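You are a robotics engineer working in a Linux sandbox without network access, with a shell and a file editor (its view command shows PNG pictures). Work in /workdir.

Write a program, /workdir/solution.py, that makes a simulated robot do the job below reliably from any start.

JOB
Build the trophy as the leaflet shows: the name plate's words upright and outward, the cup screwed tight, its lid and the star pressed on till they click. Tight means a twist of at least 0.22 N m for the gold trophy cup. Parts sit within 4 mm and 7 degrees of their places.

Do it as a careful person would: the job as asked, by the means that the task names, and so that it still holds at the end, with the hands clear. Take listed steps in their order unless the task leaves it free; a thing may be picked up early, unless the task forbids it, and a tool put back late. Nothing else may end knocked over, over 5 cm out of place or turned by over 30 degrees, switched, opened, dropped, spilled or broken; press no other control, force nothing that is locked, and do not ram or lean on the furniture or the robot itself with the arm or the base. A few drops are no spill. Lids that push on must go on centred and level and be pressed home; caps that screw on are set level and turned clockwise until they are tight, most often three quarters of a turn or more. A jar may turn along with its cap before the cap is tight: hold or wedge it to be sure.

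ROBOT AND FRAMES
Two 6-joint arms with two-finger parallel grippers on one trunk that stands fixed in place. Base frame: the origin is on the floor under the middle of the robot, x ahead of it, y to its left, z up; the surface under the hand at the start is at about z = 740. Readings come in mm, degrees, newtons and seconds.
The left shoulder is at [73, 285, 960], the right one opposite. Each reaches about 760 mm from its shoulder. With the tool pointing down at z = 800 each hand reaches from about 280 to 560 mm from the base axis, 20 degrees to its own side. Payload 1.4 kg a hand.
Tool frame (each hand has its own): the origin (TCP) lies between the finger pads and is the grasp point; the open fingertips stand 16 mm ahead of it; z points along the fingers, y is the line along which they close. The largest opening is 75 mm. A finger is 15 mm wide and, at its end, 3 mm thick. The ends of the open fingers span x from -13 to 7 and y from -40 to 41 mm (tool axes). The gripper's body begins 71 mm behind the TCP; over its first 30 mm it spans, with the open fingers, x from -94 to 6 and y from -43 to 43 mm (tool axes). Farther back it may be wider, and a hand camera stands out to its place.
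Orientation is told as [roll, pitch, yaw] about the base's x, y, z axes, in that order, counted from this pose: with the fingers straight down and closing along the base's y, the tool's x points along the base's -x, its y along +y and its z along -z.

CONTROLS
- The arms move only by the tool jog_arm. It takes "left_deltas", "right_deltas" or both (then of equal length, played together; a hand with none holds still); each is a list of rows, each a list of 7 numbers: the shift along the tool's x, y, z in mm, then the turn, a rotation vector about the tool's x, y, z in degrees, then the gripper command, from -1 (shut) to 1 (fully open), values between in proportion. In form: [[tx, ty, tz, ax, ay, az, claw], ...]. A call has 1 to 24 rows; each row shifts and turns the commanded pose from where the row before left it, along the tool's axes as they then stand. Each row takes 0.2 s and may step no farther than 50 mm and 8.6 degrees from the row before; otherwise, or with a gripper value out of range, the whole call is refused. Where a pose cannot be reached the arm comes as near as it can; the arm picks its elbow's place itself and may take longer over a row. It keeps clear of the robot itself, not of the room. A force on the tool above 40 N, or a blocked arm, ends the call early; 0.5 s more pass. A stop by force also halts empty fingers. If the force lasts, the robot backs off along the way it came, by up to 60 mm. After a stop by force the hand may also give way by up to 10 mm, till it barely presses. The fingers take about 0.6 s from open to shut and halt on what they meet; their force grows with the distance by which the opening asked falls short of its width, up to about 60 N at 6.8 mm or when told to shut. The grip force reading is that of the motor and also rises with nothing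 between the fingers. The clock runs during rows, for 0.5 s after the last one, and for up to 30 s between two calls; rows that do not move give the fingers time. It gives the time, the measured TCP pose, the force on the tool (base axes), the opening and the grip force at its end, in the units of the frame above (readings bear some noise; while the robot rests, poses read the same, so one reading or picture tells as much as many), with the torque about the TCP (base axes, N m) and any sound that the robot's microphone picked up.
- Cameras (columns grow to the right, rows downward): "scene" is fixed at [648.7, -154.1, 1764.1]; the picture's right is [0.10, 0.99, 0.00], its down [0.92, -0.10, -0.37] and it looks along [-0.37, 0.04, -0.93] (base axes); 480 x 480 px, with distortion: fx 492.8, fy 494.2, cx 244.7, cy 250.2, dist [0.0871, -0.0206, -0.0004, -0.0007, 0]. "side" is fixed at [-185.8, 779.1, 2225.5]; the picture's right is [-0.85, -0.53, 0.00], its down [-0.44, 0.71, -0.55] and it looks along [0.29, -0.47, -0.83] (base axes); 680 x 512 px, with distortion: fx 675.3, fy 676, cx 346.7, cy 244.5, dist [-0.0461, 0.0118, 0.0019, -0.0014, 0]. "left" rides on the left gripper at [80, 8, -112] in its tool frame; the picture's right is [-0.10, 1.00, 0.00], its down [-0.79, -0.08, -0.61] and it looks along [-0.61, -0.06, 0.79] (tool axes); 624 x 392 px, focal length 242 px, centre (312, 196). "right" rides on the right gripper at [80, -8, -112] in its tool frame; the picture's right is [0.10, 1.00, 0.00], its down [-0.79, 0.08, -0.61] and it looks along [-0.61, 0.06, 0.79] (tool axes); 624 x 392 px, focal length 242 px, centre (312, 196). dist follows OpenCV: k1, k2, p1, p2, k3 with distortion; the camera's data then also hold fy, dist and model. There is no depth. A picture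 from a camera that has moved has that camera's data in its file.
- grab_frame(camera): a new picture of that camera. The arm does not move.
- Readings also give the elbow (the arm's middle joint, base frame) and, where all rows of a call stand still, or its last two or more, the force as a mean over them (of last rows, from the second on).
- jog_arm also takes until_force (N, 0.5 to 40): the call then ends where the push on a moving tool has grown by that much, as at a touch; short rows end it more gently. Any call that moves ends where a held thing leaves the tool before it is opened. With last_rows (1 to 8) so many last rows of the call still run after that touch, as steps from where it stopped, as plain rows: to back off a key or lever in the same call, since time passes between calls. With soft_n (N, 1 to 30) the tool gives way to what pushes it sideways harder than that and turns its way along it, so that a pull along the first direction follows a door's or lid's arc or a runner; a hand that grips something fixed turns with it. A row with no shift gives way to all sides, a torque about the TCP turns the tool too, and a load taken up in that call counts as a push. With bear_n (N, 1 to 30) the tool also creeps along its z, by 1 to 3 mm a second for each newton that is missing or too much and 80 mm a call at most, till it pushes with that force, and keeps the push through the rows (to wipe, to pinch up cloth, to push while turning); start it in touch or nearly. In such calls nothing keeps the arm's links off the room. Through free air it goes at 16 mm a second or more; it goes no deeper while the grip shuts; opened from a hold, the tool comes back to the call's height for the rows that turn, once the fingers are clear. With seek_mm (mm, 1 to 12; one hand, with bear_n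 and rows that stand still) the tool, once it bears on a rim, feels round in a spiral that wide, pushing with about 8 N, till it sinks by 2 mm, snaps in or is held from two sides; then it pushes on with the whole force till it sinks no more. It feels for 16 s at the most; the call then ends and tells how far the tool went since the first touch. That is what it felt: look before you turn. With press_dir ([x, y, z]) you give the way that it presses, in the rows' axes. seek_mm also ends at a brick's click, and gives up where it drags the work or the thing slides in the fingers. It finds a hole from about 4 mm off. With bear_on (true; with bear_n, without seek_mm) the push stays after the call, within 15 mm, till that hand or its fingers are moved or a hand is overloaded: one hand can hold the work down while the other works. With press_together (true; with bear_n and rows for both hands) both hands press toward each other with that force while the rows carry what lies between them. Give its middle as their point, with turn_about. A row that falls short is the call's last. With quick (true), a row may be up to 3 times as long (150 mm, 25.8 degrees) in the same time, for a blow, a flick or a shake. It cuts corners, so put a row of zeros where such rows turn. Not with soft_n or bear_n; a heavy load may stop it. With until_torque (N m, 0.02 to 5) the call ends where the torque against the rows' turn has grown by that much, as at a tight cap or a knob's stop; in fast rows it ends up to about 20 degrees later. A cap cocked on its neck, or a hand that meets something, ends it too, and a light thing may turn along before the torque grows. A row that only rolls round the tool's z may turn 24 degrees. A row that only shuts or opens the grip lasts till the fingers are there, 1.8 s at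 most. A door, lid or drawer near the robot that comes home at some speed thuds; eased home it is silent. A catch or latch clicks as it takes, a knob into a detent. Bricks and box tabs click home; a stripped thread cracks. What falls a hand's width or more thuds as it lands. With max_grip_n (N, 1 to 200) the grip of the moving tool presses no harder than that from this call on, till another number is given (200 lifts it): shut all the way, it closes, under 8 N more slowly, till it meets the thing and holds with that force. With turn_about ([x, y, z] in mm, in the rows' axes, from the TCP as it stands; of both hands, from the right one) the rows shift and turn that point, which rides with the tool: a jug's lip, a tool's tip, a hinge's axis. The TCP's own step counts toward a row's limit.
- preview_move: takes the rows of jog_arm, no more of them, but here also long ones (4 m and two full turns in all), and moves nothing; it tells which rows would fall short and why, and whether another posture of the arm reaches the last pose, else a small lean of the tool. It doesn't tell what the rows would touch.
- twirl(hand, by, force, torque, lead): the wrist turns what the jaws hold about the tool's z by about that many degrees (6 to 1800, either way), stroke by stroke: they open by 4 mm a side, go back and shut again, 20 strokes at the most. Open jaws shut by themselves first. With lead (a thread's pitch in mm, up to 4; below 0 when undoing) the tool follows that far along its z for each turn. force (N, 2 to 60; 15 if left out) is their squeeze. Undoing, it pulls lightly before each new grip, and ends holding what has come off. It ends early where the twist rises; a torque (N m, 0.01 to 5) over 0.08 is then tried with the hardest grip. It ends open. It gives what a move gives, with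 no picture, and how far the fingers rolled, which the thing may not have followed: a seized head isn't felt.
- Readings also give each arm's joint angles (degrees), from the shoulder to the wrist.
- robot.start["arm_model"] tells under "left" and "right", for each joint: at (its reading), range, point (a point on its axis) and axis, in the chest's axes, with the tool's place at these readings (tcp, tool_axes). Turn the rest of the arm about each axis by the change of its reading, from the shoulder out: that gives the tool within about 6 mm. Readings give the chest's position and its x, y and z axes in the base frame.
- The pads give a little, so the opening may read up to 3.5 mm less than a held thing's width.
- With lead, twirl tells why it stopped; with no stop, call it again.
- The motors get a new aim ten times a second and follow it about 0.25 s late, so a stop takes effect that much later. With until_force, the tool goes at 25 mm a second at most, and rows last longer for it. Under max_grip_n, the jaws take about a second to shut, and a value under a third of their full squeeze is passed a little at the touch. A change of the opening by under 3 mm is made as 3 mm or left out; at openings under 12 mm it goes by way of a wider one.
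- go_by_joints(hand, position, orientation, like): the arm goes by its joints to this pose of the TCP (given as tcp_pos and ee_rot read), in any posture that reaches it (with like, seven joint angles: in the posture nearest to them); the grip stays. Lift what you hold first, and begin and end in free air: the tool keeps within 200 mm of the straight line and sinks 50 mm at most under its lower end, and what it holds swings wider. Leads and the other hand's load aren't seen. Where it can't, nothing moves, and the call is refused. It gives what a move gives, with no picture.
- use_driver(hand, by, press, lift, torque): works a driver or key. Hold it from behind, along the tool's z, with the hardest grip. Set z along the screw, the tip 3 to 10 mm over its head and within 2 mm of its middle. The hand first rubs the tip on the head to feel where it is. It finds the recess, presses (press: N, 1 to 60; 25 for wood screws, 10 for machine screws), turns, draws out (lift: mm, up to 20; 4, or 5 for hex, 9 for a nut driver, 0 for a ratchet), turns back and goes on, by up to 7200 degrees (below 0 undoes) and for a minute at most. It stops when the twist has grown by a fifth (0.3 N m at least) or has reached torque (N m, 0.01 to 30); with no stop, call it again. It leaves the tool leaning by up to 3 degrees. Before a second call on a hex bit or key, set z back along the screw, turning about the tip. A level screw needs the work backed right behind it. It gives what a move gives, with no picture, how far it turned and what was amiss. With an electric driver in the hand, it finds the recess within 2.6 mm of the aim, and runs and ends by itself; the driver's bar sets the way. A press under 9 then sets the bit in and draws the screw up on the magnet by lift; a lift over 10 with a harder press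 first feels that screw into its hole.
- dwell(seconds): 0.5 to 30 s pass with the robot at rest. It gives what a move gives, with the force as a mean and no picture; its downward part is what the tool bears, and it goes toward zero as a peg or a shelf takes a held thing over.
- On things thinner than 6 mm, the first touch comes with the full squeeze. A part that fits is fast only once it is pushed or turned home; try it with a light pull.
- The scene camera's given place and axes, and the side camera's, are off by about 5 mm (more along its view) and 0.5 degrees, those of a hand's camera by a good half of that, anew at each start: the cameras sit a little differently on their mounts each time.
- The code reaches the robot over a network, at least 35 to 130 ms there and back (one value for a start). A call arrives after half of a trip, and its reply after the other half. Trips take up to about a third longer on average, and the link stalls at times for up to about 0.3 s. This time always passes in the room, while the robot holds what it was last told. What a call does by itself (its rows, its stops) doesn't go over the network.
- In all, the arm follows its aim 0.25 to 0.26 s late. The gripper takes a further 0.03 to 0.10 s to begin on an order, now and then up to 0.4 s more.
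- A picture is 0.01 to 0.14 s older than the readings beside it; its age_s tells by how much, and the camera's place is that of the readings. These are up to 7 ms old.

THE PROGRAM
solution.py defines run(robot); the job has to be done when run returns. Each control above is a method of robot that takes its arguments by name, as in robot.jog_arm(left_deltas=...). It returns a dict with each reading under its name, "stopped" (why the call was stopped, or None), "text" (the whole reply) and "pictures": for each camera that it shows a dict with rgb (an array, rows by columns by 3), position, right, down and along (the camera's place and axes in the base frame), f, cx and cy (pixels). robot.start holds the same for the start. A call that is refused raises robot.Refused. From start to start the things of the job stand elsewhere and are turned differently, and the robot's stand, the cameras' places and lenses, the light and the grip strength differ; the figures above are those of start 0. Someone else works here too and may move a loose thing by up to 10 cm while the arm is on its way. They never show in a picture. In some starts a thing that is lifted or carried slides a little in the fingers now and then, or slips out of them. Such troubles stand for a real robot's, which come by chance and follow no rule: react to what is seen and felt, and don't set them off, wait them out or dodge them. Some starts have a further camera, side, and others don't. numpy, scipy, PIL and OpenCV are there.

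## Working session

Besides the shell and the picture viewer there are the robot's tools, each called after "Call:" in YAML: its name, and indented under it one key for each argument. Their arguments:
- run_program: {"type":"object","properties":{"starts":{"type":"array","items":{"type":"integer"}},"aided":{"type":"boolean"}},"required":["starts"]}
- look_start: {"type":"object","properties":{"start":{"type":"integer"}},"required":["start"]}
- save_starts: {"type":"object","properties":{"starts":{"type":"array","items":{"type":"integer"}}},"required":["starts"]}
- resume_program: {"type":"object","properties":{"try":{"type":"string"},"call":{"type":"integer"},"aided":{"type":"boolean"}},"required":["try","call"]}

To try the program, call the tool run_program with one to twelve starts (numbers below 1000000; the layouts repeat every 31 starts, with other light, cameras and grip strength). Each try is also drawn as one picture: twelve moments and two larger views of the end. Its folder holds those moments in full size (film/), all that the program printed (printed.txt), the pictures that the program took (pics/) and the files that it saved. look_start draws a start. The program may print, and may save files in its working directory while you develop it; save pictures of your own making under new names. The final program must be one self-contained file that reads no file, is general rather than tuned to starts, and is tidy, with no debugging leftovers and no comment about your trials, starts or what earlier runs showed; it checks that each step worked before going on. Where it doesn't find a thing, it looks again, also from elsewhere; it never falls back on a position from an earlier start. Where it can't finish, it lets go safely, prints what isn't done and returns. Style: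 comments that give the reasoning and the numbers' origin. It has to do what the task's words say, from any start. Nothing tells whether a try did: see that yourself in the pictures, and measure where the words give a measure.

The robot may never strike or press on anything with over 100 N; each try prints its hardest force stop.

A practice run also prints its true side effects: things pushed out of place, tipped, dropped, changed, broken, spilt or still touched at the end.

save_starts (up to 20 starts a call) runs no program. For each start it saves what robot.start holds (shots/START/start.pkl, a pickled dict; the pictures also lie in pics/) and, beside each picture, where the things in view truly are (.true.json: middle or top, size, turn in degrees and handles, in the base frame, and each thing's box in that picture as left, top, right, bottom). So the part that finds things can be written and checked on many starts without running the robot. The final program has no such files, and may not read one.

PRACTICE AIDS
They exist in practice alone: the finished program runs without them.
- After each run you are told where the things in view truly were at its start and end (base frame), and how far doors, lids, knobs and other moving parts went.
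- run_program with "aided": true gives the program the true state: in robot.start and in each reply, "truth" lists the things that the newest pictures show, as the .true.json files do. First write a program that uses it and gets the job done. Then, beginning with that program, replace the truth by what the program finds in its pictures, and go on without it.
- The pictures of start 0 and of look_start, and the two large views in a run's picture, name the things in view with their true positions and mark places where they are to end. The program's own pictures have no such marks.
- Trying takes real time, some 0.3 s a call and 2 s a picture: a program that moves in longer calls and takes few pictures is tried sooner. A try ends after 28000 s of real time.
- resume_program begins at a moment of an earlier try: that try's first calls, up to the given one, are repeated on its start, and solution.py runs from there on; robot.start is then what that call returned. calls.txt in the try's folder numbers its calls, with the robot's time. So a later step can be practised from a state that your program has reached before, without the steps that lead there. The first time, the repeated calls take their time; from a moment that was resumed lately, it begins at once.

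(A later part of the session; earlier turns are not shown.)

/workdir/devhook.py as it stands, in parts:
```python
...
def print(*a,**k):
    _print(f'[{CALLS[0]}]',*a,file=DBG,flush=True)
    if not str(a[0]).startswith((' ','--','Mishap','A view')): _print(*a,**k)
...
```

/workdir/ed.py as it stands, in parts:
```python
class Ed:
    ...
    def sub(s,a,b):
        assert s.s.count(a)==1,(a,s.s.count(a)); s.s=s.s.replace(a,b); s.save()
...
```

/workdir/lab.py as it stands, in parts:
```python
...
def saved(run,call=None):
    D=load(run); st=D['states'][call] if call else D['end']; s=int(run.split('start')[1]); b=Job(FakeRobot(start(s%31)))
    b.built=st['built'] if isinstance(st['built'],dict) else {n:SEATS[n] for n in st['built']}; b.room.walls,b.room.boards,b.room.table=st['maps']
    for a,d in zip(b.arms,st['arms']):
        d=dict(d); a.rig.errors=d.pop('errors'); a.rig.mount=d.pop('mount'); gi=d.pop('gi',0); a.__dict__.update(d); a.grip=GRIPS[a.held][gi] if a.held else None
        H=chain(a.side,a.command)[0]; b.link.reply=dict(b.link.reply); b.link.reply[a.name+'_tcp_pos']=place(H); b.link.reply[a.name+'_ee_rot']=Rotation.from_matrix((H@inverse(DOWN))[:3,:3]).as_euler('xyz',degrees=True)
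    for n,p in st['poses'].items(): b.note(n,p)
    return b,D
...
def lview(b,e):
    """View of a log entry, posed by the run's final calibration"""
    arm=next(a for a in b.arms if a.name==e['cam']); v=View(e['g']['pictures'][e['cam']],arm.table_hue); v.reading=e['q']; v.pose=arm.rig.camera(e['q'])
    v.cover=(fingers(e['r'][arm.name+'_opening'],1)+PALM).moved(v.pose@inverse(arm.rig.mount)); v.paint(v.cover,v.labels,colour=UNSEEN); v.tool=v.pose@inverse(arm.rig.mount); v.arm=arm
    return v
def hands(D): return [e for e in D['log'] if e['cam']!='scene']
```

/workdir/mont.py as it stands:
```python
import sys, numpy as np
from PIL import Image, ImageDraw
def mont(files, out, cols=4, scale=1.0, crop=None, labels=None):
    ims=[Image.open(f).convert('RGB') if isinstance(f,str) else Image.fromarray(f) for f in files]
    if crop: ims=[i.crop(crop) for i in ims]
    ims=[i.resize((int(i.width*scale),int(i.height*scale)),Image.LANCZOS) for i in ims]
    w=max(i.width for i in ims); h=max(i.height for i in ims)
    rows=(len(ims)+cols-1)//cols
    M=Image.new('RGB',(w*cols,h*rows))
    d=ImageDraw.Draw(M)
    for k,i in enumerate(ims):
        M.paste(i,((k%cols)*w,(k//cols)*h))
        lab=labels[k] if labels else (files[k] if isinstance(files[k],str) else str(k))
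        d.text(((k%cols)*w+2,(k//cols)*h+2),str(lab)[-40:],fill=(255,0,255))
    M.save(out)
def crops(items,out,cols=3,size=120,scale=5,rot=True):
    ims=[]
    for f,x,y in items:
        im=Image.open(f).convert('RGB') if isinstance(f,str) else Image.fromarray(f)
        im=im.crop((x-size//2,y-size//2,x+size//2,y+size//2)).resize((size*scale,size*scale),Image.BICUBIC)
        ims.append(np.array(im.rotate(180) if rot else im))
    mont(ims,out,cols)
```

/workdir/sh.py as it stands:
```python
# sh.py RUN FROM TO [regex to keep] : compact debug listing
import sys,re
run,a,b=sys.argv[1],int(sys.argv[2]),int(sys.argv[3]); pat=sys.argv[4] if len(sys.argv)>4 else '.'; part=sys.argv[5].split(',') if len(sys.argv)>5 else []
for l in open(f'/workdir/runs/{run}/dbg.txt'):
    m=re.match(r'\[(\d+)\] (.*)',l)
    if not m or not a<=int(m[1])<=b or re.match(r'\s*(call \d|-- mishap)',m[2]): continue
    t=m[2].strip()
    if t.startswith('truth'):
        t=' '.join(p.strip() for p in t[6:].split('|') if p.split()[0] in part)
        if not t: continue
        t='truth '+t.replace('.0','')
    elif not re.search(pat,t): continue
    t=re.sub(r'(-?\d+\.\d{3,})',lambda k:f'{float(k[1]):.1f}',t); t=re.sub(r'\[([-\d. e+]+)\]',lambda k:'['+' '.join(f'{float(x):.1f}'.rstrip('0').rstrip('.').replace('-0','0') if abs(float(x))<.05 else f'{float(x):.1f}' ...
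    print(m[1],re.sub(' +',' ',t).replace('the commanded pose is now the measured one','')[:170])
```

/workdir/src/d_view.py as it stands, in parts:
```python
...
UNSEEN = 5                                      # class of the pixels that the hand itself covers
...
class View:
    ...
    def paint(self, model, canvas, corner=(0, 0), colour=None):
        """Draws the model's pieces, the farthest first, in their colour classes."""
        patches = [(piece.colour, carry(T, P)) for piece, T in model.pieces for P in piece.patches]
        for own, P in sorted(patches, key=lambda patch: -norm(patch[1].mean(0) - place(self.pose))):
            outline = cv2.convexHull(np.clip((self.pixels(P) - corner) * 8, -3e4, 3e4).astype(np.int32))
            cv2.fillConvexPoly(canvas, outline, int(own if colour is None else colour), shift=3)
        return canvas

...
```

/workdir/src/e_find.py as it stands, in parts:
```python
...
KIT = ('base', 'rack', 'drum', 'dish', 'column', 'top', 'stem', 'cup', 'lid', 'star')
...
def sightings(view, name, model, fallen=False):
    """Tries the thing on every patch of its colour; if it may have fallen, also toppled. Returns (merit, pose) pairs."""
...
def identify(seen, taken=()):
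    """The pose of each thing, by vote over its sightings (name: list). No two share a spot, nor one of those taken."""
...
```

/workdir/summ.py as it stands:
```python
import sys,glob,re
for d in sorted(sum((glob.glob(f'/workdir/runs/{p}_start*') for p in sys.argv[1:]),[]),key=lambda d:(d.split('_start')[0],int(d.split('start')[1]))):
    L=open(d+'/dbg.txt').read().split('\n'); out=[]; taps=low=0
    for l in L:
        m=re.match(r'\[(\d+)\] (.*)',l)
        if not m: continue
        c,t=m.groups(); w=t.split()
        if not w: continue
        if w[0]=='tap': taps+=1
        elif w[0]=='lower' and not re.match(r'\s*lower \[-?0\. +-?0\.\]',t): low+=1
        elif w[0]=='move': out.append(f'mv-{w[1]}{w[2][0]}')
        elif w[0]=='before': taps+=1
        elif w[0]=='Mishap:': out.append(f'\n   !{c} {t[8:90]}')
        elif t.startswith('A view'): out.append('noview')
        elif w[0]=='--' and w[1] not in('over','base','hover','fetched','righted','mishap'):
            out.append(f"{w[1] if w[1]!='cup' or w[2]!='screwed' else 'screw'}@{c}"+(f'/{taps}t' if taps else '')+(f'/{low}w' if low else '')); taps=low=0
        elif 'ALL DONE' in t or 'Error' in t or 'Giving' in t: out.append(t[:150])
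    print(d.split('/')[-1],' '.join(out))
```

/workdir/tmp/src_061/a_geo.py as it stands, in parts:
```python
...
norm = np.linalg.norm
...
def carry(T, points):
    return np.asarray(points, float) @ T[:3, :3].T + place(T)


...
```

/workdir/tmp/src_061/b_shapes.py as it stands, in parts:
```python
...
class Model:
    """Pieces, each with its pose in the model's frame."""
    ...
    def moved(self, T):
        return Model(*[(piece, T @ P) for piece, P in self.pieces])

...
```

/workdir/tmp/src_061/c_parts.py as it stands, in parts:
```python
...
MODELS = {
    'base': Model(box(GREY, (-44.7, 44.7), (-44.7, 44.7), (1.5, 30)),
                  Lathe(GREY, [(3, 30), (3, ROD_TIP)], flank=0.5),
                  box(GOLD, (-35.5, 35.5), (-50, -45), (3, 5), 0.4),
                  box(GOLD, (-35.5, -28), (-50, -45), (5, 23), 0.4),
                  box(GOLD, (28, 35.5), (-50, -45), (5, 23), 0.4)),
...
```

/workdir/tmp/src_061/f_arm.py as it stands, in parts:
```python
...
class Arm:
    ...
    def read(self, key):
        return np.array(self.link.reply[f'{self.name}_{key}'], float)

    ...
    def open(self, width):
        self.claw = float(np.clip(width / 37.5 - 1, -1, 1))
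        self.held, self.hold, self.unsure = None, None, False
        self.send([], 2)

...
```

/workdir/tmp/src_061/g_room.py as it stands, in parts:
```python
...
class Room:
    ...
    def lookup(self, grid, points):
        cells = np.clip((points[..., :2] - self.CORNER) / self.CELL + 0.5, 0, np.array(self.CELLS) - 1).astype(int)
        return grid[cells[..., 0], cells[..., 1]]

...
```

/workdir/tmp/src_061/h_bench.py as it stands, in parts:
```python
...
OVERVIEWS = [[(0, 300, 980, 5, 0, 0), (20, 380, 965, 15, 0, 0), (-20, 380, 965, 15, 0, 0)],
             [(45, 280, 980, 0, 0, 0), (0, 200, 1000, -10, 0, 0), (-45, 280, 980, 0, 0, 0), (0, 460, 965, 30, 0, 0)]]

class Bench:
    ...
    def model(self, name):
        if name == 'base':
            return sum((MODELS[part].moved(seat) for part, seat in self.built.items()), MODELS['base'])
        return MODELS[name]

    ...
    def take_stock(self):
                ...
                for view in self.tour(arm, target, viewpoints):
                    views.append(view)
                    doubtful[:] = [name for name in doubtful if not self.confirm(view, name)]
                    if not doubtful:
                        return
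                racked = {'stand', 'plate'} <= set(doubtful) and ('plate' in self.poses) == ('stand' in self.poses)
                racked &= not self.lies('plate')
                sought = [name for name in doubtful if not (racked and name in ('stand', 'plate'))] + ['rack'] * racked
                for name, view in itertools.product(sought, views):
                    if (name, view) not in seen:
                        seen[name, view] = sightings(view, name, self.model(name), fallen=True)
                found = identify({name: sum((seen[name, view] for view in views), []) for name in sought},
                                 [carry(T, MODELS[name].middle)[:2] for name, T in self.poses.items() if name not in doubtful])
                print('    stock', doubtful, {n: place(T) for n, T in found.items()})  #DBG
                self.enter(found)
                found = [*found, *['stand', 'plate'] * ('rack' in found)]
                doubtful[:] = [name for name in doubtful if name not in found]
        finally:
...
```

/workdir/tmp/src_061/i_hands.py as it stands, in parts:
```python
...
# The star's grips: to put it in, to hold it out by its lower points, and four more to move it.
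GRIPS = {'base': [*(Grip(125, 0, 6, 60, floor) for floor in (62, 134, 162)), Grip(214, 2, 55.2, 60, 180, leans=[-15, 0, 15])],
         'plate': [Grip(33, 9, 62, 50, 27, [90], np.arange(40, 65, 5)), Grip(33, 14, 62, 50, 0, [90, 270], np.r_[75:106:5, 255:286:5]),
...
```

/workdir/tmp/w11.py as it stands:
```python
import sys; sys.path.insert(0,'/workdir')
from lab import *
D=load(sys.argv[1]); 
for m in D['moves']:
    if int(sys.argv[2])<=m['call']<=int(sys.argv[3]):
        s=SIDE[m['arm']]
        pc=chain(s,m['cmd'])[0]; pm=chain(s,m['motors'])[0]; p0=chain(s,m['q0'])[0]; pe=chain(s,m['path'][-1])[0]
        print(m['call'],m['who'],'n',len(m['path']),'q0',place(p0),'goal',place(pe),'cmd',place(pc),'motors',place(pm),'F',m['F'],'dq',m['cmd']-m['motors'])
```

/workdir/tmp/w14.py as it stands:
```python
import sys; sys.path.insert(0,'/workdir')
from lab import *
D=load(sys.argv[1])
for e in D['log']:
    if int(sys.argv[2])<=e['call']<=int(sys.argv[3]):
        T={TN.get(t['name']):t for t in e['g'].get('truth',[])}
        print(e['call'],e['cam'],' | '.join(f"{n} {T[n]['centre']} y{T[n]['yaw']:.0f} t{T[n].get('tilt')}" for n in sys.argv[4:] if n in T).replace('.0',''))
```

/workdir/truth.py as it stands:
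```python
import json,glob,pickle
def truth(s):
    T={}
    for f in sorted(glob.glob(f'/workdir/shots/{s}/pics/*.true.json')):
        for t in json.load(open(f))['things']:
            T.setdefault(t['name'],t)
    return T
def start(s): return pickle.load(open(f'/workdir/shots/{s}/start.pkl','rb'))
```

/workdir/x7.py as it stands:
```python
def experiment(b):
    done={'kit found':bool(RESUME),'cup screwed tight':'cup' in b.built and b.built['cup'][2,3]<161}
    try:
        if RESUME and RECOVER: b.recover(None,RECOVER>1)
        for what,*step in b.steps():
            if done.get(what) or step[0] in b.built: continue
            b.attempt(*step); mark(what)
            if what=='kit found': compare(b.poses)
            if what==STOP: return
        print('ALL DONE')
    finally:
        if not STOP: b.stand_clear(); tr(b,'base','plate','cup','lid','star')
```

```bash
cd /workdir && cat > tmp/v3.py <<'E'
exec(open('/workdir/lab.py').read())
for d in sys.argv[1:]:
    run=d.split('/')[-1]; b,D=saved(run)
    H=[e for e in hands(D) if e['call']<=55]; vs=[lview(b,e) for e in H]
    seen={n:sum((sightings(v,n,MODELS[n],True) for v in vs[::2]),[]) for n in KIT}; P=identify(seen); out=[]
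    for n in KIT:
        mid=lambda T:carry(T,MODELS[n].middle)[:2]
        others=[T for s,T in seen[n] if s>.5 and all(norm(mid(T)-carry(U,MODELS[k].middle)[:2])>25 for k,U in P.items())]
        t=[(sum(s**4 for s,T in seen[n] if s>.5 and norm(mid(T)-mid(U))<25),mid(U)) for U in others]; done=[]
        for s,m in sorted(t,key=lambda p:-p[0]):
            if s>.35 and all(norm(m-x)>30 for x in done):
                done.append(m); r=b.room; out.append(f'{n}:{s:.1f}@{m.round()} t{r.lookup(r.table,m):.0f} b{min(r.lookup(r.boards,m),r.lookup(r.walls,m)):.0f}')
    print(run,' | '.join(out),flush=True)
E
(python tmp/v3.py runs/061_start{0,1,13,15,26} > tmp/a.txt 2>&1 &  python tmp/v3.py runs/061_start{29,7} runs/050_start{20,23,24} > tmp/b.txt 2>&1; wait); cat tmp/a.txt tmp/b.txt
```

```text
061_start0 
061_start1 drum:0.4@[683. 432.] t-30 b-30 | lid:0.4@[ 380. -330.] t210 b210
061_start13 drum:0.8@[793. 622.] t-10 b-10 | drum:0.8@[594.  33.] t122 b122 | dish:0.4@[575. 293.] t176 b176 | dish:0.4@[576. 183.] t118 b118 | lid:0.4@[562. 178.] t138 b138
061_start15 drum:0.7@[ 853. -694.] t44 b44
061_start26 drum:0.4@[ 832. -515.] t126 b126 | drum:0.4@[480.   7.] t220 b260 | lid:0.9@[ 515. -194.] t238 b238
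061_start29 rack:0.4@[573. 103.] t170 b170 | drum:0.4@[814. 536.] t-10 b-10 | dish:0.4@[397. -73.] t140 b340 | lid:0.8@[396. -74.] t140 b340
061_start7 drum:1.0@[501. 180.] t64 b360 | dish:0.4@[587.  66.] t204 b268 | lid:0.6@[583.  63.] t204 b266
050_start20 rack:0.6@[418. 125.] t210 b246
050_start23 rack:0.5@[516. 202.] t234 b234 | dish:0.5@[ 310. -119.] t90 b386 | dish:0.4@[ 341. -106.] t120 b354 | lid:0.8@[334. -94.] t110 b360 | lid:0.6@[ 318. -133.] t100 b378 | lid:0.4@[304. -51.] t80 b382
050_start24 drum:0.4@[ 845. -513.] t136 b136 | lid:0.7@[665. -79.] t50 b50
```

```bash
cd /workdir && cat > tmp/e4.py <<'E'
from ed import Ed
e=Ed('h_bench.py')
e.sub("""                for name, view in itertools.product(sought, views):
""","""                known = sum((self.model(name).moved(T) for name, T in self.poses.items() if name not in doubtful), Model())
                for view in views:
                    view.paint(known, view.labels, colour=UNSEEN)
                for name, view in itertools.product(sought, views):
""")
e.sub("""             [(45, 280, 980, 0, 0, 0), (0, 200, 1000, -10, 0, 0), (-45, 280, 980, 0, 0, 0), (0, 460, 965, 30, 0, 0)]]""",
"""             [(45, 280, 980, 0, 0, 0), (25, 300, 970, 0, 0, -70), (0, 200, 1000, -10, 0, 0), (-25, 300, 970, 0, 0, 70),
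              (-45, 280, 980, 0, 0, 0), (0, 460, 965, 30, 0, 0)]]""")
e=Ed('i_hands.py')
e.sub("(62, 134, 162)","(62, 134, 163)")
E
PYTHONPATH=. python tmp/e4.py; python build.py x7.py
```

```text
(no output)
```

Call:
run_program:
  starts: [1,2,3,4,5,6,8,9,10,11]
  aided: true

```text
start 1: the program ran to its end; ended at 1083 s after 610 calls; force stops 0; side effects: none; picture: runs/065_start1/film.png
truly, at the start (base frame, mm): trophy base middle [224.0, -150.0, 824.0], turned 44.0 degrees; silver name plate middle [503.0, 53.0, 763.0], turned -122.0 degrees; white marble drum middle [286.0, 10.0, 749.0], turned 126.0 degrees; gold column dish middle [229.0, -316.0, 746.0], turned -61.0 degrees; blue column middle [481.0, -102.0, 775.0], turned 111.0 degrees; silver column top middle [361.0, -159.0, 748.0], turned -65.0 degrees; gold cup stem middle [290.0, 170.0, 754.0], turned 14.0 degrees; gold trophy cup middle [366.0, -302.0, 769.0], turned 15.0 degrees; gold cup lid middle [474.0, -217.0, 755.0], turned -163.0 degrees; red star middle [491.0, 161.0, 746.0], turned 47.0 degrees; parts stand middle [490.0, 31.0, 747.0], turned -122.0 degrees; leaflet middle [675.0, -186.0, 873.0], turned -89.0 degrees
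truly, at the end (base frame, mm): trophy base middle [229.0, -127.0, 824.0], turned 156.0 degrees; silver name plate middle [248.0, -88.0, 764.0], turned 156.0 degrees; white marble drum middle [228.0, -129.0, 779.0], turned 87.0 degrees; gold column dish middle [228.0, -130.0, 794.0], turned -102.0 degrees; blue column middle [229.0, -130.0, 827.0], turned 91.0 degrees; silver column top middle [228.0, -130.0, 864.0], turned -81.0 degrees; gold cup stem middle [228.0, -130.0, 885.0], turned -39.0 degrees; gold trophy cup middle [228.0, -130.0, 928.0], turned -175.0 degrees; gold cup lid middle [228.0, -130.0, 967.0], turned -125.0 degrees; red star middle [228.0, -130.0, 998.0], turned -22.0 degrees
ALL DONE

start 2: the program ran to its end; ended at 1861 s after 1068 calls; force stops 0; side effects: none; picture: runs/065_start2/film.png
truly, at the start (base frame, mm): trophy base middle [352.0, -35.0, 824.0], turned -110.0 degrees; silver name plate middle [490.0, 82.0, 763.0], turned -117.0 degrees; white marble drum middle [585.0, 203.0, 749.0], turned 88.0 degrees; gold column dish middle [387.0, -370.0, 746.0], turned 35.0 degrees; blue column middle [484.0, -106.0, 775.0], turned 40.0 degrees; silver column top middle [479.0, -493.0, 748.0], turned -139.0 degrees; gold cup stem middle [270.0, 204.0, 754.0], turned 130.0 degrees; gold trophy cup middle [353.0, -192.0, 769.0], turned 178.0 degrees; gold cup lid middle [482.0, -284.0, 755.0], turned 4.0 degrees; red star middle [478.0, -183.0, 746.0], turned 51.0 degrees; parts stand middle [479.0, 60.0, 747.0], turned -117.0 degrees; leaflet middle [712.0, -162.0, 873.0], turned -92.0 degrees
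truly, at the end (base frame, mm): trophy base middle [256.0, -64.0, 824.0], turned -24.0 degrees; silver name plate middle [238.0, -104.0, 764.0], turned -24.0 degrees; white marble drum middle [257.0, -61.0, 779.0], turned 21.0 degrees; gold column dish middle [257.0, -61.0, 794.0], turned 86.0 degrees; blue column middle [256.0, -61.0, 827.0], turned 45.0 degrees; silver column top middle [257.0, -61.0, 864.0], turned -72.0 degrees; gold cup stem middle [257.0, -61.0, 886.0], turned 92.0 degrees; gold trophy cup middle [257.0, -61.0, 929.0], turned 160.0 degrees; gold cup lid middle [257.0, -61.0, 967.0], turned 56.0 degrees; red star middle [257.0, -61.0, 999.0], turned -22.0 degrees
ALL DONE

start 3: the program ran to its end; ended at 1921 s after 1039 calls; force stops 0; side effects: tr star on the floor; picture: runs/065_start3/film.png
truly, at the start (base frame, mm): trophy base middle [511.0, 77.0, 824.0], turned 71.0 degrees; silver name plate middle [656.0, 66.0, 763.0], turned -67.0 degrees; white marble drum middle [535.0, -41.0, 749.0], turned 146.0 degrees; gold column dish middle [569.0, -242.0, 746.0], turned -12.0 degrees; blue column middle [426.0, 220.0, 775.0], turned 158.0 degrees; silver column top middle [546.0, -432.0, 748.0], turned -72.0 degrees; gold cup stem middle [417.0, 288.0, 754.0], turned 175.0 degrees; gold trophy cup middle [409.0, -118.0, 769.0], turned 80.0 degrees; gold cup lid middle [653.0, -246.0, 755.0], turned 17.0 degrees; red star middle [501.0, 229.0, 746.0], turned -135.0 degrees
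truly, at the end (base frame, mm): trophy base middle [388.0, -301.0, 824.0], turned -111.0 degrees; silver name plate middle [347.0, -286.0, 764.0], turned -111.0 degrees; white marble drum middle [390.0, -302.0, 779.0], turned 94.0 degrees; gold column dish middle [390.0, -302.0, 794.0], turned -50.0 degrees; blue column middle [391.0, -301.0, 827.0], turned 57.0 degrees; silver column top middle [390.0, -302.0, 864.0], turned -86.0 degrees; gold cup stem middle [390.0, -302.0, 885.0], turned 51.0 degrees; gold trophy cup middle [390.0, -302.0, 928.0], turned -178.0 degrees; gold cup lid middle [390.0, -302.0, 966.0], turned 1.0 degrees; red star middle [602.0, 291.0, 6.0], turned 102.0 degrees
experiment>attempt Trouble('too many mishaps')

start 4: the program ran to its end; ended at 1380 s after 753 calls; force stops 0; side effects: none; picture: runs/065_start4/film.png
truly, at the start (base frame, mm): trophy base middle [280.0, -112.0, 824.0], turned -68.0 degrees; silver name plate middle [452.0, 154.0, 763.0], turned -88.0 degrees; white marble drum middle [384.0, 172.0, 749.0], turned 93.0 degrees; gold column dish middle [462.0, -328.0, 746.0], turned -117.0 degrees; blue column middle [265.0, 433.0, 775.0], turned 2.0 degrees; silver column top middle [451.0, -88.0, 748.0], turned 149.0 degrees; gold cup stem middle [216.0, 178.0, 754.0], turned -50.0 degrees; gold trophy cup middle [401.0, -167.0, 769.0], turned -88.0 degrees; gold cup lid middle [330.0, 5.0, 755.0], turned 27.0 degrees; red star middle [468.0, 3.0, 746.0], turned 60.0 degrees; parts stand middle [454.0, 129.0, 747.0], turned -88.0 degrees; leaflet middle [646.0, -21.0, 873.0], turned -88.0 degrees
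truly, at the end (base frame, mm): trophy base middle [249.0, -133.0, 824.0], turned -179.0 degrees; silver name plate middle [249.0, -89.0, 764.0], turned -179.0 degrees; white marble drum middle [249.0, -136.0, 779.0], turned 109.0 degrees; gold column dish middle [249.0, -136.0, 794.0], turned -67.0 degrees; blue column middle [250.0, -136.0, 827.0], turned -89.0 degrees; silver column top middle [249.0, -136.0, 864.0], turned 164.0 degrees; gold cup stem middle [210.0, -98.0, 59.0], turned -88.0 degrees; gold trophy cup middle [401.0, -167.0, 769.0], turned -88.0 degrees; gold cup lid middle [330.0, 5.0, 755.0], turned 27.0 degrees; red star middle [468.0, 3.0, 746.0], turned 60.0 degrees; parts stand middle [453.0, 129.0, 747.0], turned -88.0 degrees
experiment>attempt Trouble('too many mishaps')

start 5: the program ran to its end; ended at 1213 s after 703 calls; force stops 0; side effects: none; picture: runs/065_start5/film.png
truly, at the start (base frame, mm): trophy base middle [628.0, 55.0, 824.0], turned -88.0 degrees; silver name plate middle [617.0, 242.0, 763.0], turned -104.0 degrees; white marble drum middle [428.0, 23.0, 749.0], turned -159.0 degrees; gold column dish middle [461.0, -132.0, 746.0], turned -54.0 degrees; blue column middle [517.0, 318.0, 775.0], turned 146.0 degrees; silver column top middle [568.0, -102.0, 748.0], turned -6.0 degrees; gold cup stem middle [425.0, 262.0, 754.0], turned -11.0 degrees; gold trophy cup middle [467.0, 145.0, 769.0], turned -30.0 degrees; gold cup lid middle [554.0, -313.0, 755.0], turned -35.0 degrees; red star middle [381.0, 121.0, 746.0], turned -58.0 degrees; parts stand middle [612.0, 217.0, 747.0], turned -104.0 degrees
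truly, at the end (base frame, mm): trophy base middle [357.0, -162.0, 824.0], turned 114.0 degrees; silver name plate middle [398.0, -144.0, 764.0], turned 114.0 degrees; white marble drum middle [355.0, -163.0, 779.0], turned 90.0 degrees; gold column dish middle [355.0, -163.0, 794.0], turned -151.0 degrees; blue column middle [355.0, -163.0, 827.0], turned -19.0 degrees; silver column top middle [355.0, -163.0, 864.0], turned -92.0 degrees; gold cup stem middle [355.0, -164.0, 885.0], turned 177.0 degrees; gold trophy cup middle [355.0, -163.0, 928.0], turned -21.0 degrees; gold cup lid middle [355.0, -163.0, 967.0], turned -1.0 degrees; red star middle [355.0, -163.0, 998.0], turned -66.0 degrees
ALL DONE

start 6: the program ran to its end; ended at 1224 s after 688 calls; force stops 0; side effects: none; picture: runs/065_start6/film.png
truly, at the start (base frame, mm): trophy base middle [512.0, -230.0, 824.0], turned 1.0 degrees; silver name plate middle [549.0, -47.0, 763.0], turned -66.0 degrees; white marble drum middle [460.0, 166.0, 749.0], turned -95.0 degrees; gold column dish middle [481.0, -345.0, 746.0], turned 18.0 degrees; blue column middle [331.0, -42.0, 775.0], turned -104.0 degrees; silver column top middle [445.0, -465.0, 748.0], turned -33.0 degrees; gold cup stem middle [354.0, 62.0, 754.0], turned 65.0 degrees; gold trophy cup middle [456.0, -56.0, 769.0], turned -102.0 degrees; gold cup lid middle [378.0, -211.0, 755.0], turned -113.0 degrees; red star middle [447.0, 56.0, 746.0], turned 156.0 degrees; parts stand middle [559.0, -70.0, 747.0], turned -66.0 degrees
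truly, at the end (base frame, mm): trophy base middle [303.0, 164.0, 824.0], turned -116.0 degrees; silver name plate middle [264.0, 184.0, 764.0], turned -116.0 degrees; white marble drum middle [305.0, 163.0, 779.0], turned 165.0 degrees; gold column dish middle [306.0, 163.0, 794.0], turned -39.0 degrees; blue column middle [305.0, 163.0, 827.0], turned -180.0 degrees; silver column top middle [305.0, 163.0, 864.0], turned -20.0 degrees; gold cup stem middle [305.0, 163.0, 885.0], turned -35.0 degrees; gold trophy cup middle [305.0, 163.0, 928.0], turned -19.0 degrees; gold cup lid middle [305.0, 163.0, 967.0], turned -48.0 degrees; red star middle [305.0, 163.0, 998.0], turned -116.0 degrees
ALL DONE

start 8: the program ran to its end; ended at 1246 s after 691 calls; force stops 0; side effects: none; picture: runs/065_start8/film.png
truly, at the start (base frame, mm): trophy base middle [316.0, -122.0, 824.0], turned 13.0 degrees; silver name plate middle [580.0, 2.0, 763.0], turned -71.0 degrees; white marble drum middle [336.0, 79.0, 749.0], turned 4.0 degrees; gold column dish middle [489.0, -349.0, 746.0], turned -119.0 degrees; blue column middle [456.0, 321.0, 775.0], turned 109.0 degrees; silver column top middle [361.0, -422.0, 748.0], turned -136.0 degrees; gold cup stem middle [448.0, -67.0, 754.0], turned 97.0 degrees; gold trophy cup middle [464.0, -247.0, 769.0], turned 40.0 degrees; gold cup lid middle [614.0, -383.0, 755.0], turned -8.0 degrees; red star middle [567.0, -265.0, 746.0], turned -158.0 degrees; parts stand middle [589.0, -21.0, 747.0], turned -71.0 degrees
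truly, at the end (base frame, mm): trophy base middle [313.0, -144.0, 824.0], turned 124.0 degrees; silver name plate middle [349.0, -119.0, 764.0], turned 124.0 degrees; white marble drum middle [310.0, -145.0, 779.0], turned -112.0 degrees; gold column dish middle [311.0, -145.0, 794.0], turned -175.0 degrees; blue column middle [310.0, -146.0, 827.0], turned -58.0 degrees; silver column top middle [310.0, -146.0, 863.0], turned 176.0 degrees; gold cup stem middle [310.0, -146.0, 885.0], turned 3.0 degrees; gold trophy cup middle [310.0, -146.0, 928.0], turned 109.0 degrees; gold cup lid middle [310.0, -146.0, 966.0], turned 58.0 degrees; red star middle [310.0, -146.0, 998.0], turned -54.0 degrees
ALL DONE

start 9: the program ran to its end; ended at 1243 s after 731 calls; force stops 0; side effects: none; picture: runs/065_start9/film.png
truly, at the start (base frame, mm): trophy base middle [412.0, 34.0, 824.0], turned 174.0 degrees; silver name plate middle [661.0, 16.0, 763.0], turned -73.0 degrees; white marble drum middle [446.0, -225.0, 749.0], turned 159.0 degrees; gold column dish middle [562.0, -49.0, 746.0], turned -163.0 degrees; blue column middle [575.0, 187.0, 775.0], turned -39.0 degrees; silver column top middle [565.0, -454.0, 748.0], turned -41.0 degrees; gold cup stem middle [465.0, -87.0, 754.0], turned 45.0 degrees; gold trophy cup middle [576.0, -311.0, 769.0], turned 152.0 degrees; gold cup lid middle [664.0, -156.0, 755.0], turned 167.0 degrees; red star middle [498.0, 219.0, 746.0], turned -85.0 degrees; parts stand middle [669.0, -8.0, 747.0], turned -73.0 degrees
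truly, at the end (base frame, mm): trophy base middle [395.0, -370.0, 824.0], turned -127.0 degrees; silver name plate middle [359.0, -344.0, 764.0], turned -127.0 degrees; white marble drum middle [397.0, -372.0, 779.0], turned 106.0 degrees; gold column dish middle [397.0, -371.0, 794.0], turned 128.0 degrees; blue column middle [397.0, -371.0, 827.0], turned -155.0 degrees; silver column top middle [397.0, -371.0, 864.0], turned -70.0 degrees; gold cup stem middle [396.0, -372.0, 885.0], turned -33.0 degrees; gold trophy cup middle [397.0, -372.0, 928.0], turned -99.0 degrees; gold cup lid middle [397.0, -372.0, 966.0], turned 149.0 degrees; red star middle [397.0, -372.0, 998.0], turned -127.0 degrees
ALL DONE

start 10: the program ran to its end; ended at 1283 s after 717 calls; force stops 0; side effects: none; picture: runs/065_start10/film.png
truly, at the start (base frame, mm): trophy base middle [545.0, -64.0, 824.0], turned -177.0 degrees; silver name plate middle [635.0, 188.0, 763.0], turned -92.0 degrees; white marble drum middle [395.0, 49.0, 749.0], turned 31.0 degrees; gold column dish middle [401.0, -56.0, 746.0], turned 87.0 degrees; blue column middle [438.0, 237.0, 775.0], turned 73.0 degrees; silver column top middle [525.0, -343.0, 748.0], turned 171.0 degrees; gold cup stem middle [499.0, 141.0, 754.0], turned 50.0 degrees; gold trophy cup middle [550.0, 66.0, 769.0], turned 164.0 degrees; gold cup lid middle [511.0, -221.0, 755.0], turned -90.0 degrees; red star middle [584.0, 316.0, 746.0], turned 112.0 degrees; parts stand middle [635.0, 163.0, 747.0], turned -92.0 degrees
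truly, at the end (base frame, mm): trophy base middle [397.0, -311.0, 824.0], turned 88.0 degrees; silver name plate middle [441.0, -312.0, 764.0], turned 88.0 degrees; white marble drum middle [394.0, -311.0, 779.0], turned -121.0 degrees; gold column dish middle [395.0, -311.0, 794.0], turned -50.0 degrees; blue column middle [395.0, -311.0, 827.0], turned -114.0 degrees; silver column top middle [394.0, -311.0, 863.0], turned 42.0 degrees; gold cup stem middle [394.0, -311.0, 885.0], turned -142.0 degrees; gold trophy cup middle [394.0, -311.0, 928.0], turned 135.0 degrees; gold cup lid middle [394.0, -311.0, 966.0], turned -91.0 degrees; red star middle [394.0, -311.0, 998.0], turned -91.0 degrees
ALL DONE

start 11: the program ran to its end; ended at 1263 s after 725 calls; force stops 0; side effects: none; picture: runs/065_start11/film.png
truly, at the start (base frame, mm): trophy base middle [351.0, -21.0, 824.0], turned -94.0 degrees; silver name plate middle [463.0, 231.0, 763.0], turned -79.0 degrees; white marble drum middle [339.0, 208.0, 749.0], turned 169.0 degrees; gold column dish middle [345.0, 124.0, 746.0], turned -174.0 degrees; blue column middle [555.0, 380.0, 775.0], turned -74.0 degrees; silver column top middle [448.0, -308.0, 748.0], turned -82.0 degrees; gold cup stem middle [412.0, 78.0, 754.0], turned 63.0 degrees; gold trophy cup middle [552.0, -168.0, 769.0], turned -141.0 degrees; gold cup lid middle [488.0, 68.0, 755.0], turned 138.0 degrees; red star middle [221.0, 28.0, 746.0], turned 63.0 degrees; parts stand middle [469.0, 206.0, 747.0], turned -79.0 degrees
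truly, at the end (base frame, mm): trophy base middle [292.0, -140.0, 824.0], turned 127.0 degrees; silver name plate middle [327.0, -113.0, 764.0], turned 127.0 degrees; white marble drum middle [289.0, -141.0, 779.0], turned 54.0 degrees; gold column dish middle [290.0, -141.0, 794.0], turned 69.0 degrees; blue column middle [291.0, -141.0, 827.0], turned 152.0 degrees; silver column top middle [290.0, -141.0, 863.0], turned -143.0 degrees; gold cup stem middle [290.0, -141.0, 885.0], turned -47.0 degrees; gold trophy cup middle [290.0, -141.0, 928.0], turned -67.0 degrees; gold cup lid middle [290.0, -141.0, 966.0], turned 113.0 degrees; red star middle [290.0, -141.0, 998.0], turned -53.0 degrees; parts stand middle [468.0, 206.0, 747.0], turned -79.0 degrees
ALL DONE
```

```bash
cd /workdir && python summ.py 065
```

```text
065_start1 kit@55 mv-baser mv-baser name@128/1t drum@166/4t dish@198/2t column@234 top@266/2t stem@299/2t cup@338/5t screw@491 lid@536/2t met@564 star@602/2t ALL DONE
065_start2 kit@55 
   !76 the plate has shifted in the fingers. mv-baser 
   !134 the plate has shifted in the fingers. mv-platel 
   !161 the plate is not where it was. met@200/1t 
   !221 the left arm cannot reach that far. met@258 met@280 mv-basel 
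   !353 the plate has shifted in the fingers. met@393/2t met@416 
   !483 the plate has shifted in the fingers. met@521/3t met@544 name@587/1t drum@627/2t dish@666/2t column@695 top@729/2t stem@764/2t cup@805/5t screw@945 lid@992/2t met@1022 star@1060/2t ALL DONE
065_start3 kit@55 mv-basel name@108/1t mv-baser drum@167/2t dish@201/2t mv-columnl column@252 top@284/2t mv-steml stem@339/2t cup@393/10t screw@551 mv-lidr 
   !596 the right arm stopped: stopped in row 12 (right hand): the held thing left the too lid@659/2t 
   !685 the left arm stopped: stopped in row 5 (left hand): the held thing left the tool;  
   !730 the left arm stopped: stopped in row 5 (left hand): the held thing left the tool;  noview 
   !783 not to be found: star. noview 
   !833 not to be found: star. noview 
   !883 not to be found: star. noview 
   !933 not to be found: star. noview 
   !983 not to be found: star. noview 
   !1032 not to be found: star.
065_start4 kit@55 mv-baser name@107/1t drum@149/2t dish@186/2t mv-columnl 
   !218 the right arm stopped: right hand out of reach, approached as far as the arm can. column@261 top@295/2t 
   !416 the stem is not seen on its seat. noview 
   !463 not to be found: stem. noview 
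   !510 not to be found: stem. noview 
   !557 not to be found: stem. noview 
   !604 not to be found: stem. noview 
   !651 not to be found: stem. noview 
   !698 not to be found: stem. noview 
   !745 not to be found: stem.
065_start5 kit@55 mv-basel name@108/1t drum@143/2t dish@184/2t/3w mv-columnl column@235 top@270/2t mv-steml stem@336/2t/8w mv-cupl cup@402/7t screw@559 lid@622/2t met@651 star@695/4t ALL DONE
065_start6 kit@55 mv-baser name@109/1t drum@148/2t mv-dishr dish@211/2t column@239 mv-topr top@296/2t stem@330/2t cup@363/3t screw@519 mv-lidr lid@609/2t met@640 star@680/2t ALL DONE
065_start8 kit@55 mv-baser name@113/1t drum@153/2t/2w dish@191/2t/2w mv-columnl column@242 top@276/2t stem@309/2t cup@339/2t screw@495 mv-lidr 
   !538 the fingers did not close on the lid as they should. lid@594/2t mv-starr met@643 star@683/3t ALL DONE
065_start9 kit@55 mv-basel name@107/1t mv-baser drum@179/6t dish@282/21t mv-columnl column@335 top@369/2t stem@404/2t cup@432/2t screw@587 mv-lidr lid@653/2t met@681 star@723/3t ALL DONE
065_start10 kit@55 mv-baser name@107/1t mv-baser drum@178/5t dish@216/2t mv-columnl column@268 top@309/3t mv-steml stem@368/2t mv-cupl cup@418/2t screw@571 lid@636/2t met@664 star@709/4t ALL DONE
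065_start11 kit@55 mv-baser name@107/1t drum@143/2t dish@180/2t mv-columnl column@233 top@269/2t stem@302/2t cup@385/18t screw@543 mv-lidl lid@629/2t mv-starl met@679 star@717/2t ALL DONE
```

```bash
cd /workdir && python sh.py 065_start4 295 417 | cut -c1-170 | grep -v "seated stem 0.0\|sight base" ; python tmp/w14.py 065_start4 295 420 stem base
```

```text
295 seated top 0.78 0.74 52 0.82 [-0.1 1.1 2.6]
295 -- top put on call 295 clock 488.0 cpu 59
295 bring stem right 3.4 20 241
298 sight stem 0.83 0.89 [-1.1 -1.6 3.2] [0 0 0]
306 shut stem 22.6 [1 0.3 2.5] [-0.7 -1.1 -0.5]
308 hold stem 0.8 [0.6 -0.1 -1.4] [0 -0.1 0] 22.6
312 hold stem 0.83 [1.5 0.2 -1.2] [0 0.9 0] 22.6
317 hold stem 0.83 [0.1 0 -0.3] [0 -0.2 0] 22.6
317 -- over stem call 317 clock 523.4 cpu 60
321 tap [-3.5 -3.6] [-3.7 -3.7 5.2] [-0.4 -3.3 1.1] [-0.5 0.1 0.6]
325 tap [-1.2 -0.1] [-1.1 -0.5 5.3] [0.5 1.5 0.9] [-1.5 0.4 0.6]
329 tap [-1.1 -1] [-1 -1.1 5.4] [0.4 -0.5 0.7] [-1 -0.4 3.7]
333 tap [-0.9 -0.6] [-0.7 -0.1 4.6] [1.5 -0.7 0.9] [-2.3 0.6 5.9]
337 tap [-2.8 -0.3] [-2.3 -0.4 5.4] [0.2 -0.5 1.7] [-0.9 -0.7 2.9]
340 tap [-2.9 0.8] [-2.9 0.9 5.3] [-0.8 -0.9 1.2] [-0.4 -1 1.7]
344 tap [-1.1 1.1] [-0.9 1 6.1] [-0.7 0.6 0.7] [-0.7 0.3 5.2]
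347 tap [-0.1 1.2] [0.1 1.1 5.8] [1.6 1.2 0.8] [-1.2 0.1 4.2]
350 tap [-1.1 -1.7] [-1 -1.8 5.5] [0.1 -2.6 0.1] [0.5 -0.1 2.2]
354 tap [0.2 0.2] [0.3 -0.2 5.4] [1 -0.5 0.5] [-0.6 -0.5 4]
358 tap [-2.3 2.5] [-2.6 2.7 4.9] [-0.8 2.7 0.9] [-1.4 0.5 5.5]
362 tap [0.9 0.3] [0.6 0.8 4.7] [1.7 1.6 -0.1] [-2 0.6 4.5]
366 tap [0.6 -1.9] [0.9 -0.9 4.7] [1.4 -1.5 -0.2] [-0.5 -0.5 1.1]
370 tap [-3.1 -1.7] [-3.1 -1.4 4.9] [-1.6 -2.7 0.4] [-1.1 0.1 4.2]
374 tap [-3.2 1.1] [-3.4 0.7 4.2] [-2 1.1 0.9] [-3.3 -0.1 4.6]
377 tap [1.6 0.1] [1.3 0.1 5.2] [2.8 -1 -0.8] [0 0.7 2.3]
381 tap [-1.4 2.4] [-1.4 2.1 4.3] [-0.3 2.4 0.1] [-2.3 0.7 5.7]
385 tap [-3.4 -0.5] [-3.2 -0.1 4.8] [-4.3 0.6 -3.4] [-0.5 0.2 0.4]
386 deeper [-4.2 1 -7.3] [-0.7 -0.2 0.6]
387 lower [0 0] 13.3 [-0.4 0.9 -13.5] [-0.8 1.6 1.5]
388 lower [0 0] 19.5 [-0.5 1.3 -19] [0.1 -0.2 1.8]
389 lower [0 0] 25.0 [1 3.5 -21.5] [-1.3 0.3 2.3]
391 lower [1.2 0] 26.4 [2 4.1 -23] [-2.8 0.9 5.4]
393 lower [0 1.2] 26.6 [2 4.6 -23.2] [-1.4 2.3 6.2]
395 lower [-1.2 0] 25.5 [-1.6 1.4 -23.5] [-0.9 0.7 0.6]
396 lower [-1.2 0] 29.5 [0.5 1.9 -24.6] [-3.4 1.3 7.2]
398 lower [0 -1.2] 28.8 [1.2 1.3 -25.1] [-3.2 2 6.6]
400 lower [2 0] 30.2 [3.5 3 -26.8] [-4.9 3.2 9.4]
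402 lower [1 1.7] 31.6 [2.8 3 -27.3] [-3.2 0.7 7.1]
404 lower [-1 1.7] 31.1 [-1.6 2.9 -32.2] [-1.3 1.4 1.6]
407 seated stem 0.13 0.07 87 0.21 [0.7 -2.2 12]
410 seated stem 0.22 0.0 12 0.28 [0.2 -0.1 -6.3]
412 seated stem 0.23 0.0 12 0.27 [0.2 0.2 -6.8]
414 seated stem 0.34 0.0 13 0.34 [-0.3 0.1 -5.8]
416 seated stem 0.28 0.0 13 0.31 [-0.3 0.2 -6]
416 Mishap: the stem is not seen on its seat.
416 thread>release
295 right stem [216, 178, 754] y-50 t0 | base [247, -131, 824] y-179 t0
298 right stem [216, 178, 754] y-50 t0 | base [247, -131, 824] y-179 t0
308 right stem [216, 179, 773] y-49 t0 | base [247, -131, 824] y-179 t0
312 right stem [242, -133, 950] y101 t2 | base [247, -131, 824] y-179 t0
317 right stem [245, -133, 931] y102 t0 | base [247, -131, 824] y-179 t0
407 right stem [210, -98, 59] y-88 t99 | base [249, -133, 824] y-179 t0
410 right stem [210, -98, 59] y-88 t99 | base [249, -133, 824] y-179 t0
412 right stem [210, -98, 59] y-88 t99 | base [249, -133, 824] y-179 t0
414 right stem [210, -98, 59] y-88 t99 | base [249, -133, 824] y-179 t0
416 right stem [210, -98, 59] y-88 t99 | base [249, -133, 824] y-179 t0
417 scene stem [210, -98, 59] y-88 t99 | base [249, -133, 824] y-179 t0
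```

```bash
cd /workdir && python sh.py 065_start3 659 732 'hold|shut|pass|Mishap|move|call|stock|other|--' | cut -c1-260 ; python tmp/w14.py 065_start3 659 735 star; python tmp/w11.py 065_start3 675 731
```

```text
659 -- lid pressed on call 659 clock 1103.2 cpu 108
669 pass 16.1 [345.6 152.1 876.7] [1.6 31.3 108.3 62.2 45.7 73] [48.7 23.6 126.1 -40.1 62.7 -0.4]
681 shut star 21.3 [-0.5 0.4 4.5] [-0.1 -0.1 -0.3]
683 hold star 0.67 [0.3 -0.2 0.3] [-0.1 0.9 0.1] 21.3
683 -- fetched call 683 clock 1167.1 cpu 129
685 Mishap: the left arm stopped: stopped in row 5 (left hand): the held thing left the tool; .
701 stock ['star'] {'star': array([516.86, 203.93, 747.9 ])}
713 pass 16.1 [345.6 152.1 876.7] [1.6 31.3 108.3 62.2 45.7 73] [48.7 23.6 126.1 -40.1 62.7 -0.4]
725 shut star 21.3 [-2.3 0.9 4.5] [0.1 0.5 0.1]
727 hold star 0.68 [0.1 -0.7 0] [-2.6 1.3 1.6] 21.3
727 -- fetched call 727 clock 1263.0 cpu 152
730 Mishap: the left arm stopped: stopped in row 5 (left hand): the held thing left the tool; .
659 right star [501, 229, 746] y-135 t95
661 right star [501, 229, 746] y-135 t95
663 right star [501, 229, 746] y-135 t95
665 right star [501, 229, 746] y-135 t95
668 right star [501, 229, 746] y-135 t95
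669 scene star [501, 229, 746] y-135 t95
673 left star [501, 229, 746] y-135 t95
683 left star [501, 229, 761] y-135 t94
686 scene star [500, 227, 746] y-140 t95
697 right star [500, 227, 746] y-140 t95
699 right star [500, 227, 746] y-140 t95
701 right star [500, 227, 746] y-140 t95
703 right star [500, 227, 746] y-140 t95
706 right star [500, 227, 746] y-140 t95
709 right star [500, 227, 746] y-140 t95
712 right star [500, 227, 746] y-140 t95
713 scene star [500, 227, 746] y-140 t95
717 left star [500, 227, 746] y-140 t95
727 left star [499, 227, 763] y-143 t94
731 scene star [601, 290, 6] y102 t93
675 line n 2 q0 [509.2  222.12 791.28] goal [508.82 222.08 764.42] cmd [505.52 221.3  755.96] motors [507.  220.8 763.6] F [-0.9  0.2  0.6] dq [ 0.18  1.15 -0.3  -0.11  0.39 -0.7 ]
676 nudge n 1 q0 [507.16 221.52 763.72] goal [508.12 222.49 763.68] cmd [508.66 221.62 763.79] motors [507.8 221.5 763.8] F [0.3 1.5 0.4] dq [ 0.02  0.03 -0.08 -0.04  0.   -0.71]
677 nudge n 1 q0 [507.87 222.43 763.65] goal [508.03 222.59 763.64] cmd [508.68 221.52 764.02] motors [507.8 221.5 763.9] F [-0.1  0.1 -0.9] dq [-0.01 -0.13  0.17 -0.24 -0.14 -0.89]
678 line n 6 q0 [507.99 222.32 764.03] goal [508.84 222.07 751.43] cmd [506.07 225.25 743.09] motors [508.4 223.5 755.5] F [-1.8 -0.5  3.8] dq [-0.2   1.67 -0.21 -0.62 -0.02  0.52]
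679 nudge n 2 q0 [508.32 222.5  755.65] goal [508.75 222.12 751.38] cmd [507.74 222.87 744.32] motors [508.3 222.5 755.6] F [-1.1  0.5  4.9] dq [-0.14  1.41 -0.08 -1.05 -0.17  0.58]
680 shut n 1 q0 [508.24 222.49 755.42] goal [508.24 222.49 755.42] cmd [508.52 222.23 755.65] motors [508.  222.8 756.1] F [-1.8  0.7  0.4] dq [ 0.04 -0.03  0.12 -0.28 -0.05 -0.06]
682 line n 4 q0 [508.3  222.49 755.92] goal [508.26 222.5  775.9 ] cmd [511.55 221.15 784.8 ] motors [507.4 222.3 772.2] F [ 0.1 -0.6 -0.9] dq [ 0.03 -1.31 -0.59  0.73 -0.02 -0.17]
685 swing n 37 q0 [507.4  222.69 772.04] goal [345.51 148.26 894.16] cmd [497.  220.7 772.3] motors [497.1 221.  771.9] F [-1.6 -0.2  0.1] dq [-0.    0.02 -0.13  0.15 -0.09  0.1 ]
689 line n 8 q0 [496.74 219.91 771.77] goal [496.69 219.92 877.59] cmd [495.76 220.62 874.24] motors [497.9 219.6 873.6] F [ 2.7 -0.9 -0.2] dq [-0.1  -0.24  0.4   0.28 -0.13 -0.21]
693 line n 3 q0 [ 306.91 -402.77 1070.46] goal [ 292.88 -397.25 1101.88] cmd [ 289.4  -396.4  1106.45] motors [ 291.6 -396.9 1103.4] F [0.6 0.7 1.2] dq [-0.07 -0.51 -0.28  0.36 -0.04 -0.28]
695 swing n 16 q0 [497.29 219.77 873.07] goal [ 308.66  396.17 1062.52] cmd [ 307.37  398.44 1065.26] motors [ 307.4  397.5 1063.9] F [-0.6  0.9  0.1] dq [-0.08 -0.43  0.17 -0.37  0.29  0.46]
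696 swing n 7 q0 [ 291.7  -396.52 1103.62] goal [ 330.2  -301.71 1028.2 ] cmd [ 331.24 -299.8  1022.78] motors [ 328.5 -300.1 1026.3] F [ 0.3 -0.1  0.4] dq [ 0.31  0.98 -0.17 -0.24  0.43  0.15]
698 swing n 7 q0 [ 328.48 -300.49 1026.39] goal [ 389.1  -179.01 1014.68] cmd [ 393.45 -175.32 1013.23] motors [ 389.4 -176.8 1012.9] F [-0.4 -0.7  0. ] dq [ 0.17  0.74 -0.88 -0.11  0.33 -0.12]
700 swing n 14 q0 [ 389.58 -177.35 1013.02] goal [ 388.26 -425.68 1014.69] cmd [ 389.   -426.39 1008.95] motors [ 389.7 -425.7 1013.2] F [-1.2  0.4  0.7] dq [-0.24  0.55  0.2   0.04 -0.24 -0.12]
702 swing n 19 q0 [ 389.89 -425.15 1013.31] goal [ 467.93 -194.67  888.5 ] cmd [ 462.9  -193.81  881.84] motors [ 463.2 -194.7  886. ] F [-1.6  0.2 -0.2] dq [ 0.16  0.8  -0.35  0.22  0.17  0.49]
705 swing n 23 q0 [ 463.39 -195.39  886.18] goal [ 278.33 -223.64  886.99] cmd [ 279.12 -220.52  888.84] motors [ 279.  -220.3  889. ] F [ 0.7  0.3 -0.1] dq [-0.12 -0.48  0.46 -0.48 -0.13 -0.23]
708 swing n 26 q0 [ 279.24 -221.02  888.96] goal [ 452.09 -393.53  938.25] cmd [ 452.17 -397.66  936.23] motors [ 451.7 -396.3  938.9] F [-1.2  1.2 -0.4] dq [-0.25  1.   -0.97  0.67 -0.21 -0.21]
711 swing n 27 q0 [ 451.95 -395.12  938.99] goal [ 523.03 -319.71  889.25] cmd [ 524.43 -314.71  886.5 ] motors [ 524.2 -315.9  891.5] F [ 1.3 -0.7 -0.3] dq [ 0.1   1.13 -0.81  0.53 -0.13  0.2 ]
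714 swing n 19 q0 [ 524.11 -317.21  891.58] goal [ 306.24 -402.55 1069.63] cmd [ 305.98 -404.22 1071.03] motors [ 306.5 -402.8 1070.3] F [ 0.2 -0.9 -0.3] dq [-0.21 -0.43  0.3  -0.41  0.06 -0.44]
716 swing n 17 q0 [ 306.9   397.91 1063.44] goal [503.25 214.58 789.97] cmd [504.66 209.59 785.86] motors [504.7 211.4 793. ] F [-0.4 -0.4  0.2] dq [ 0.24  1.28 -0.74 -0.03 -0.03 -0.38]
718 nudge n 3 q0 [504.99 212.62 793.19] goal [505.92 220.07 789.92] cmd [503.98 223.59 783.83] motors [505.9 221.6 789.5] F [-1.4 -0.1 -0.2] dq [-0.14  0.84 -0.15  0.17  0.04 -0.44]
719 line n 2 q0 [505.81 220.81 789.69] goal [506.05 220.15 764.65] cmd [501.99 219.37 756.78] motors [505.2 219.8 765.5] F [-0.4  0.6 -0.3] dq [ 0.31  0.86  0.57 -0.74  0.49  0.26]
720 nudge n 1 q0 [505.42 220.57 765.61] goal [505.88 220.11 765.42] cmd [505.57 217.57 765.36] motors [505.6 218.8 765.3] F [-2.1  0.4  0.2] dq [ 0.13 -0.1   0.15 -0.1  -0.18 -0.62]
721 nudge n 1 q0 [505.75 219.28 765.49] goal [505.93 220.06 765.6 ] cmd [506.33 221.38 766.04] motors [506.  220.7 765.7] F [-0.3 -0.7 -0.8] dq [ 0.09  0.01 -0.05  0.04  0.49 -0.1 ]
722 line n 6 q0 [505.82 220.26 765.52] goal [506.07 220.15 751.66] cmd [503.08 222.73 743.91] motors [503.9 221.4 755.6] F [-1.6  0.1  3.2] dq [ 0.03  1.38  0.18 -1.22  0.51  0.28]
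723 nudge n 2 q0 [503.92 221.06 755.71] goal [506.   220.24 751.61] cmd [504.77 220.61 744.95] motors [503.9 220.9 755.6] F [-1.7  0.4  3.2] dq [ 0.04  1.27  0.02 -1.43  0.21  0.66]
724 shut n 1 q0 [504.02 220.97 755.77] goal [504.02 220.97 755.77] cmd [504.   220.87 755.94] motors [503.5 221.6 756. ] F [-1.2 -0.7  0.2] dq [ 0.11 -0.01  0.02 -0.15  0.08 -0.07]
726 line n 4 q0 [503.77 221.02 756.2 ] goal [503.74 221.03 776.17] cmd [506.97 220.22 785.23] motors [503.2 221.1 773.4] F [-0.3 -0.9 -1.4] dq [ 0.04 -1.2  -0.62  0.79  0.09 -0.14]
730 swing n 40 q0 [503.17 221.16 773.26] goal [344.57 146.9  894.7 ] cmd [362.2 153.8 871. ] motors [362.  153.3 871.1] F [-0.6  0.1 -0.5] dq [-0.1   0.    0.03 -0.03 -0.    0.01]
```

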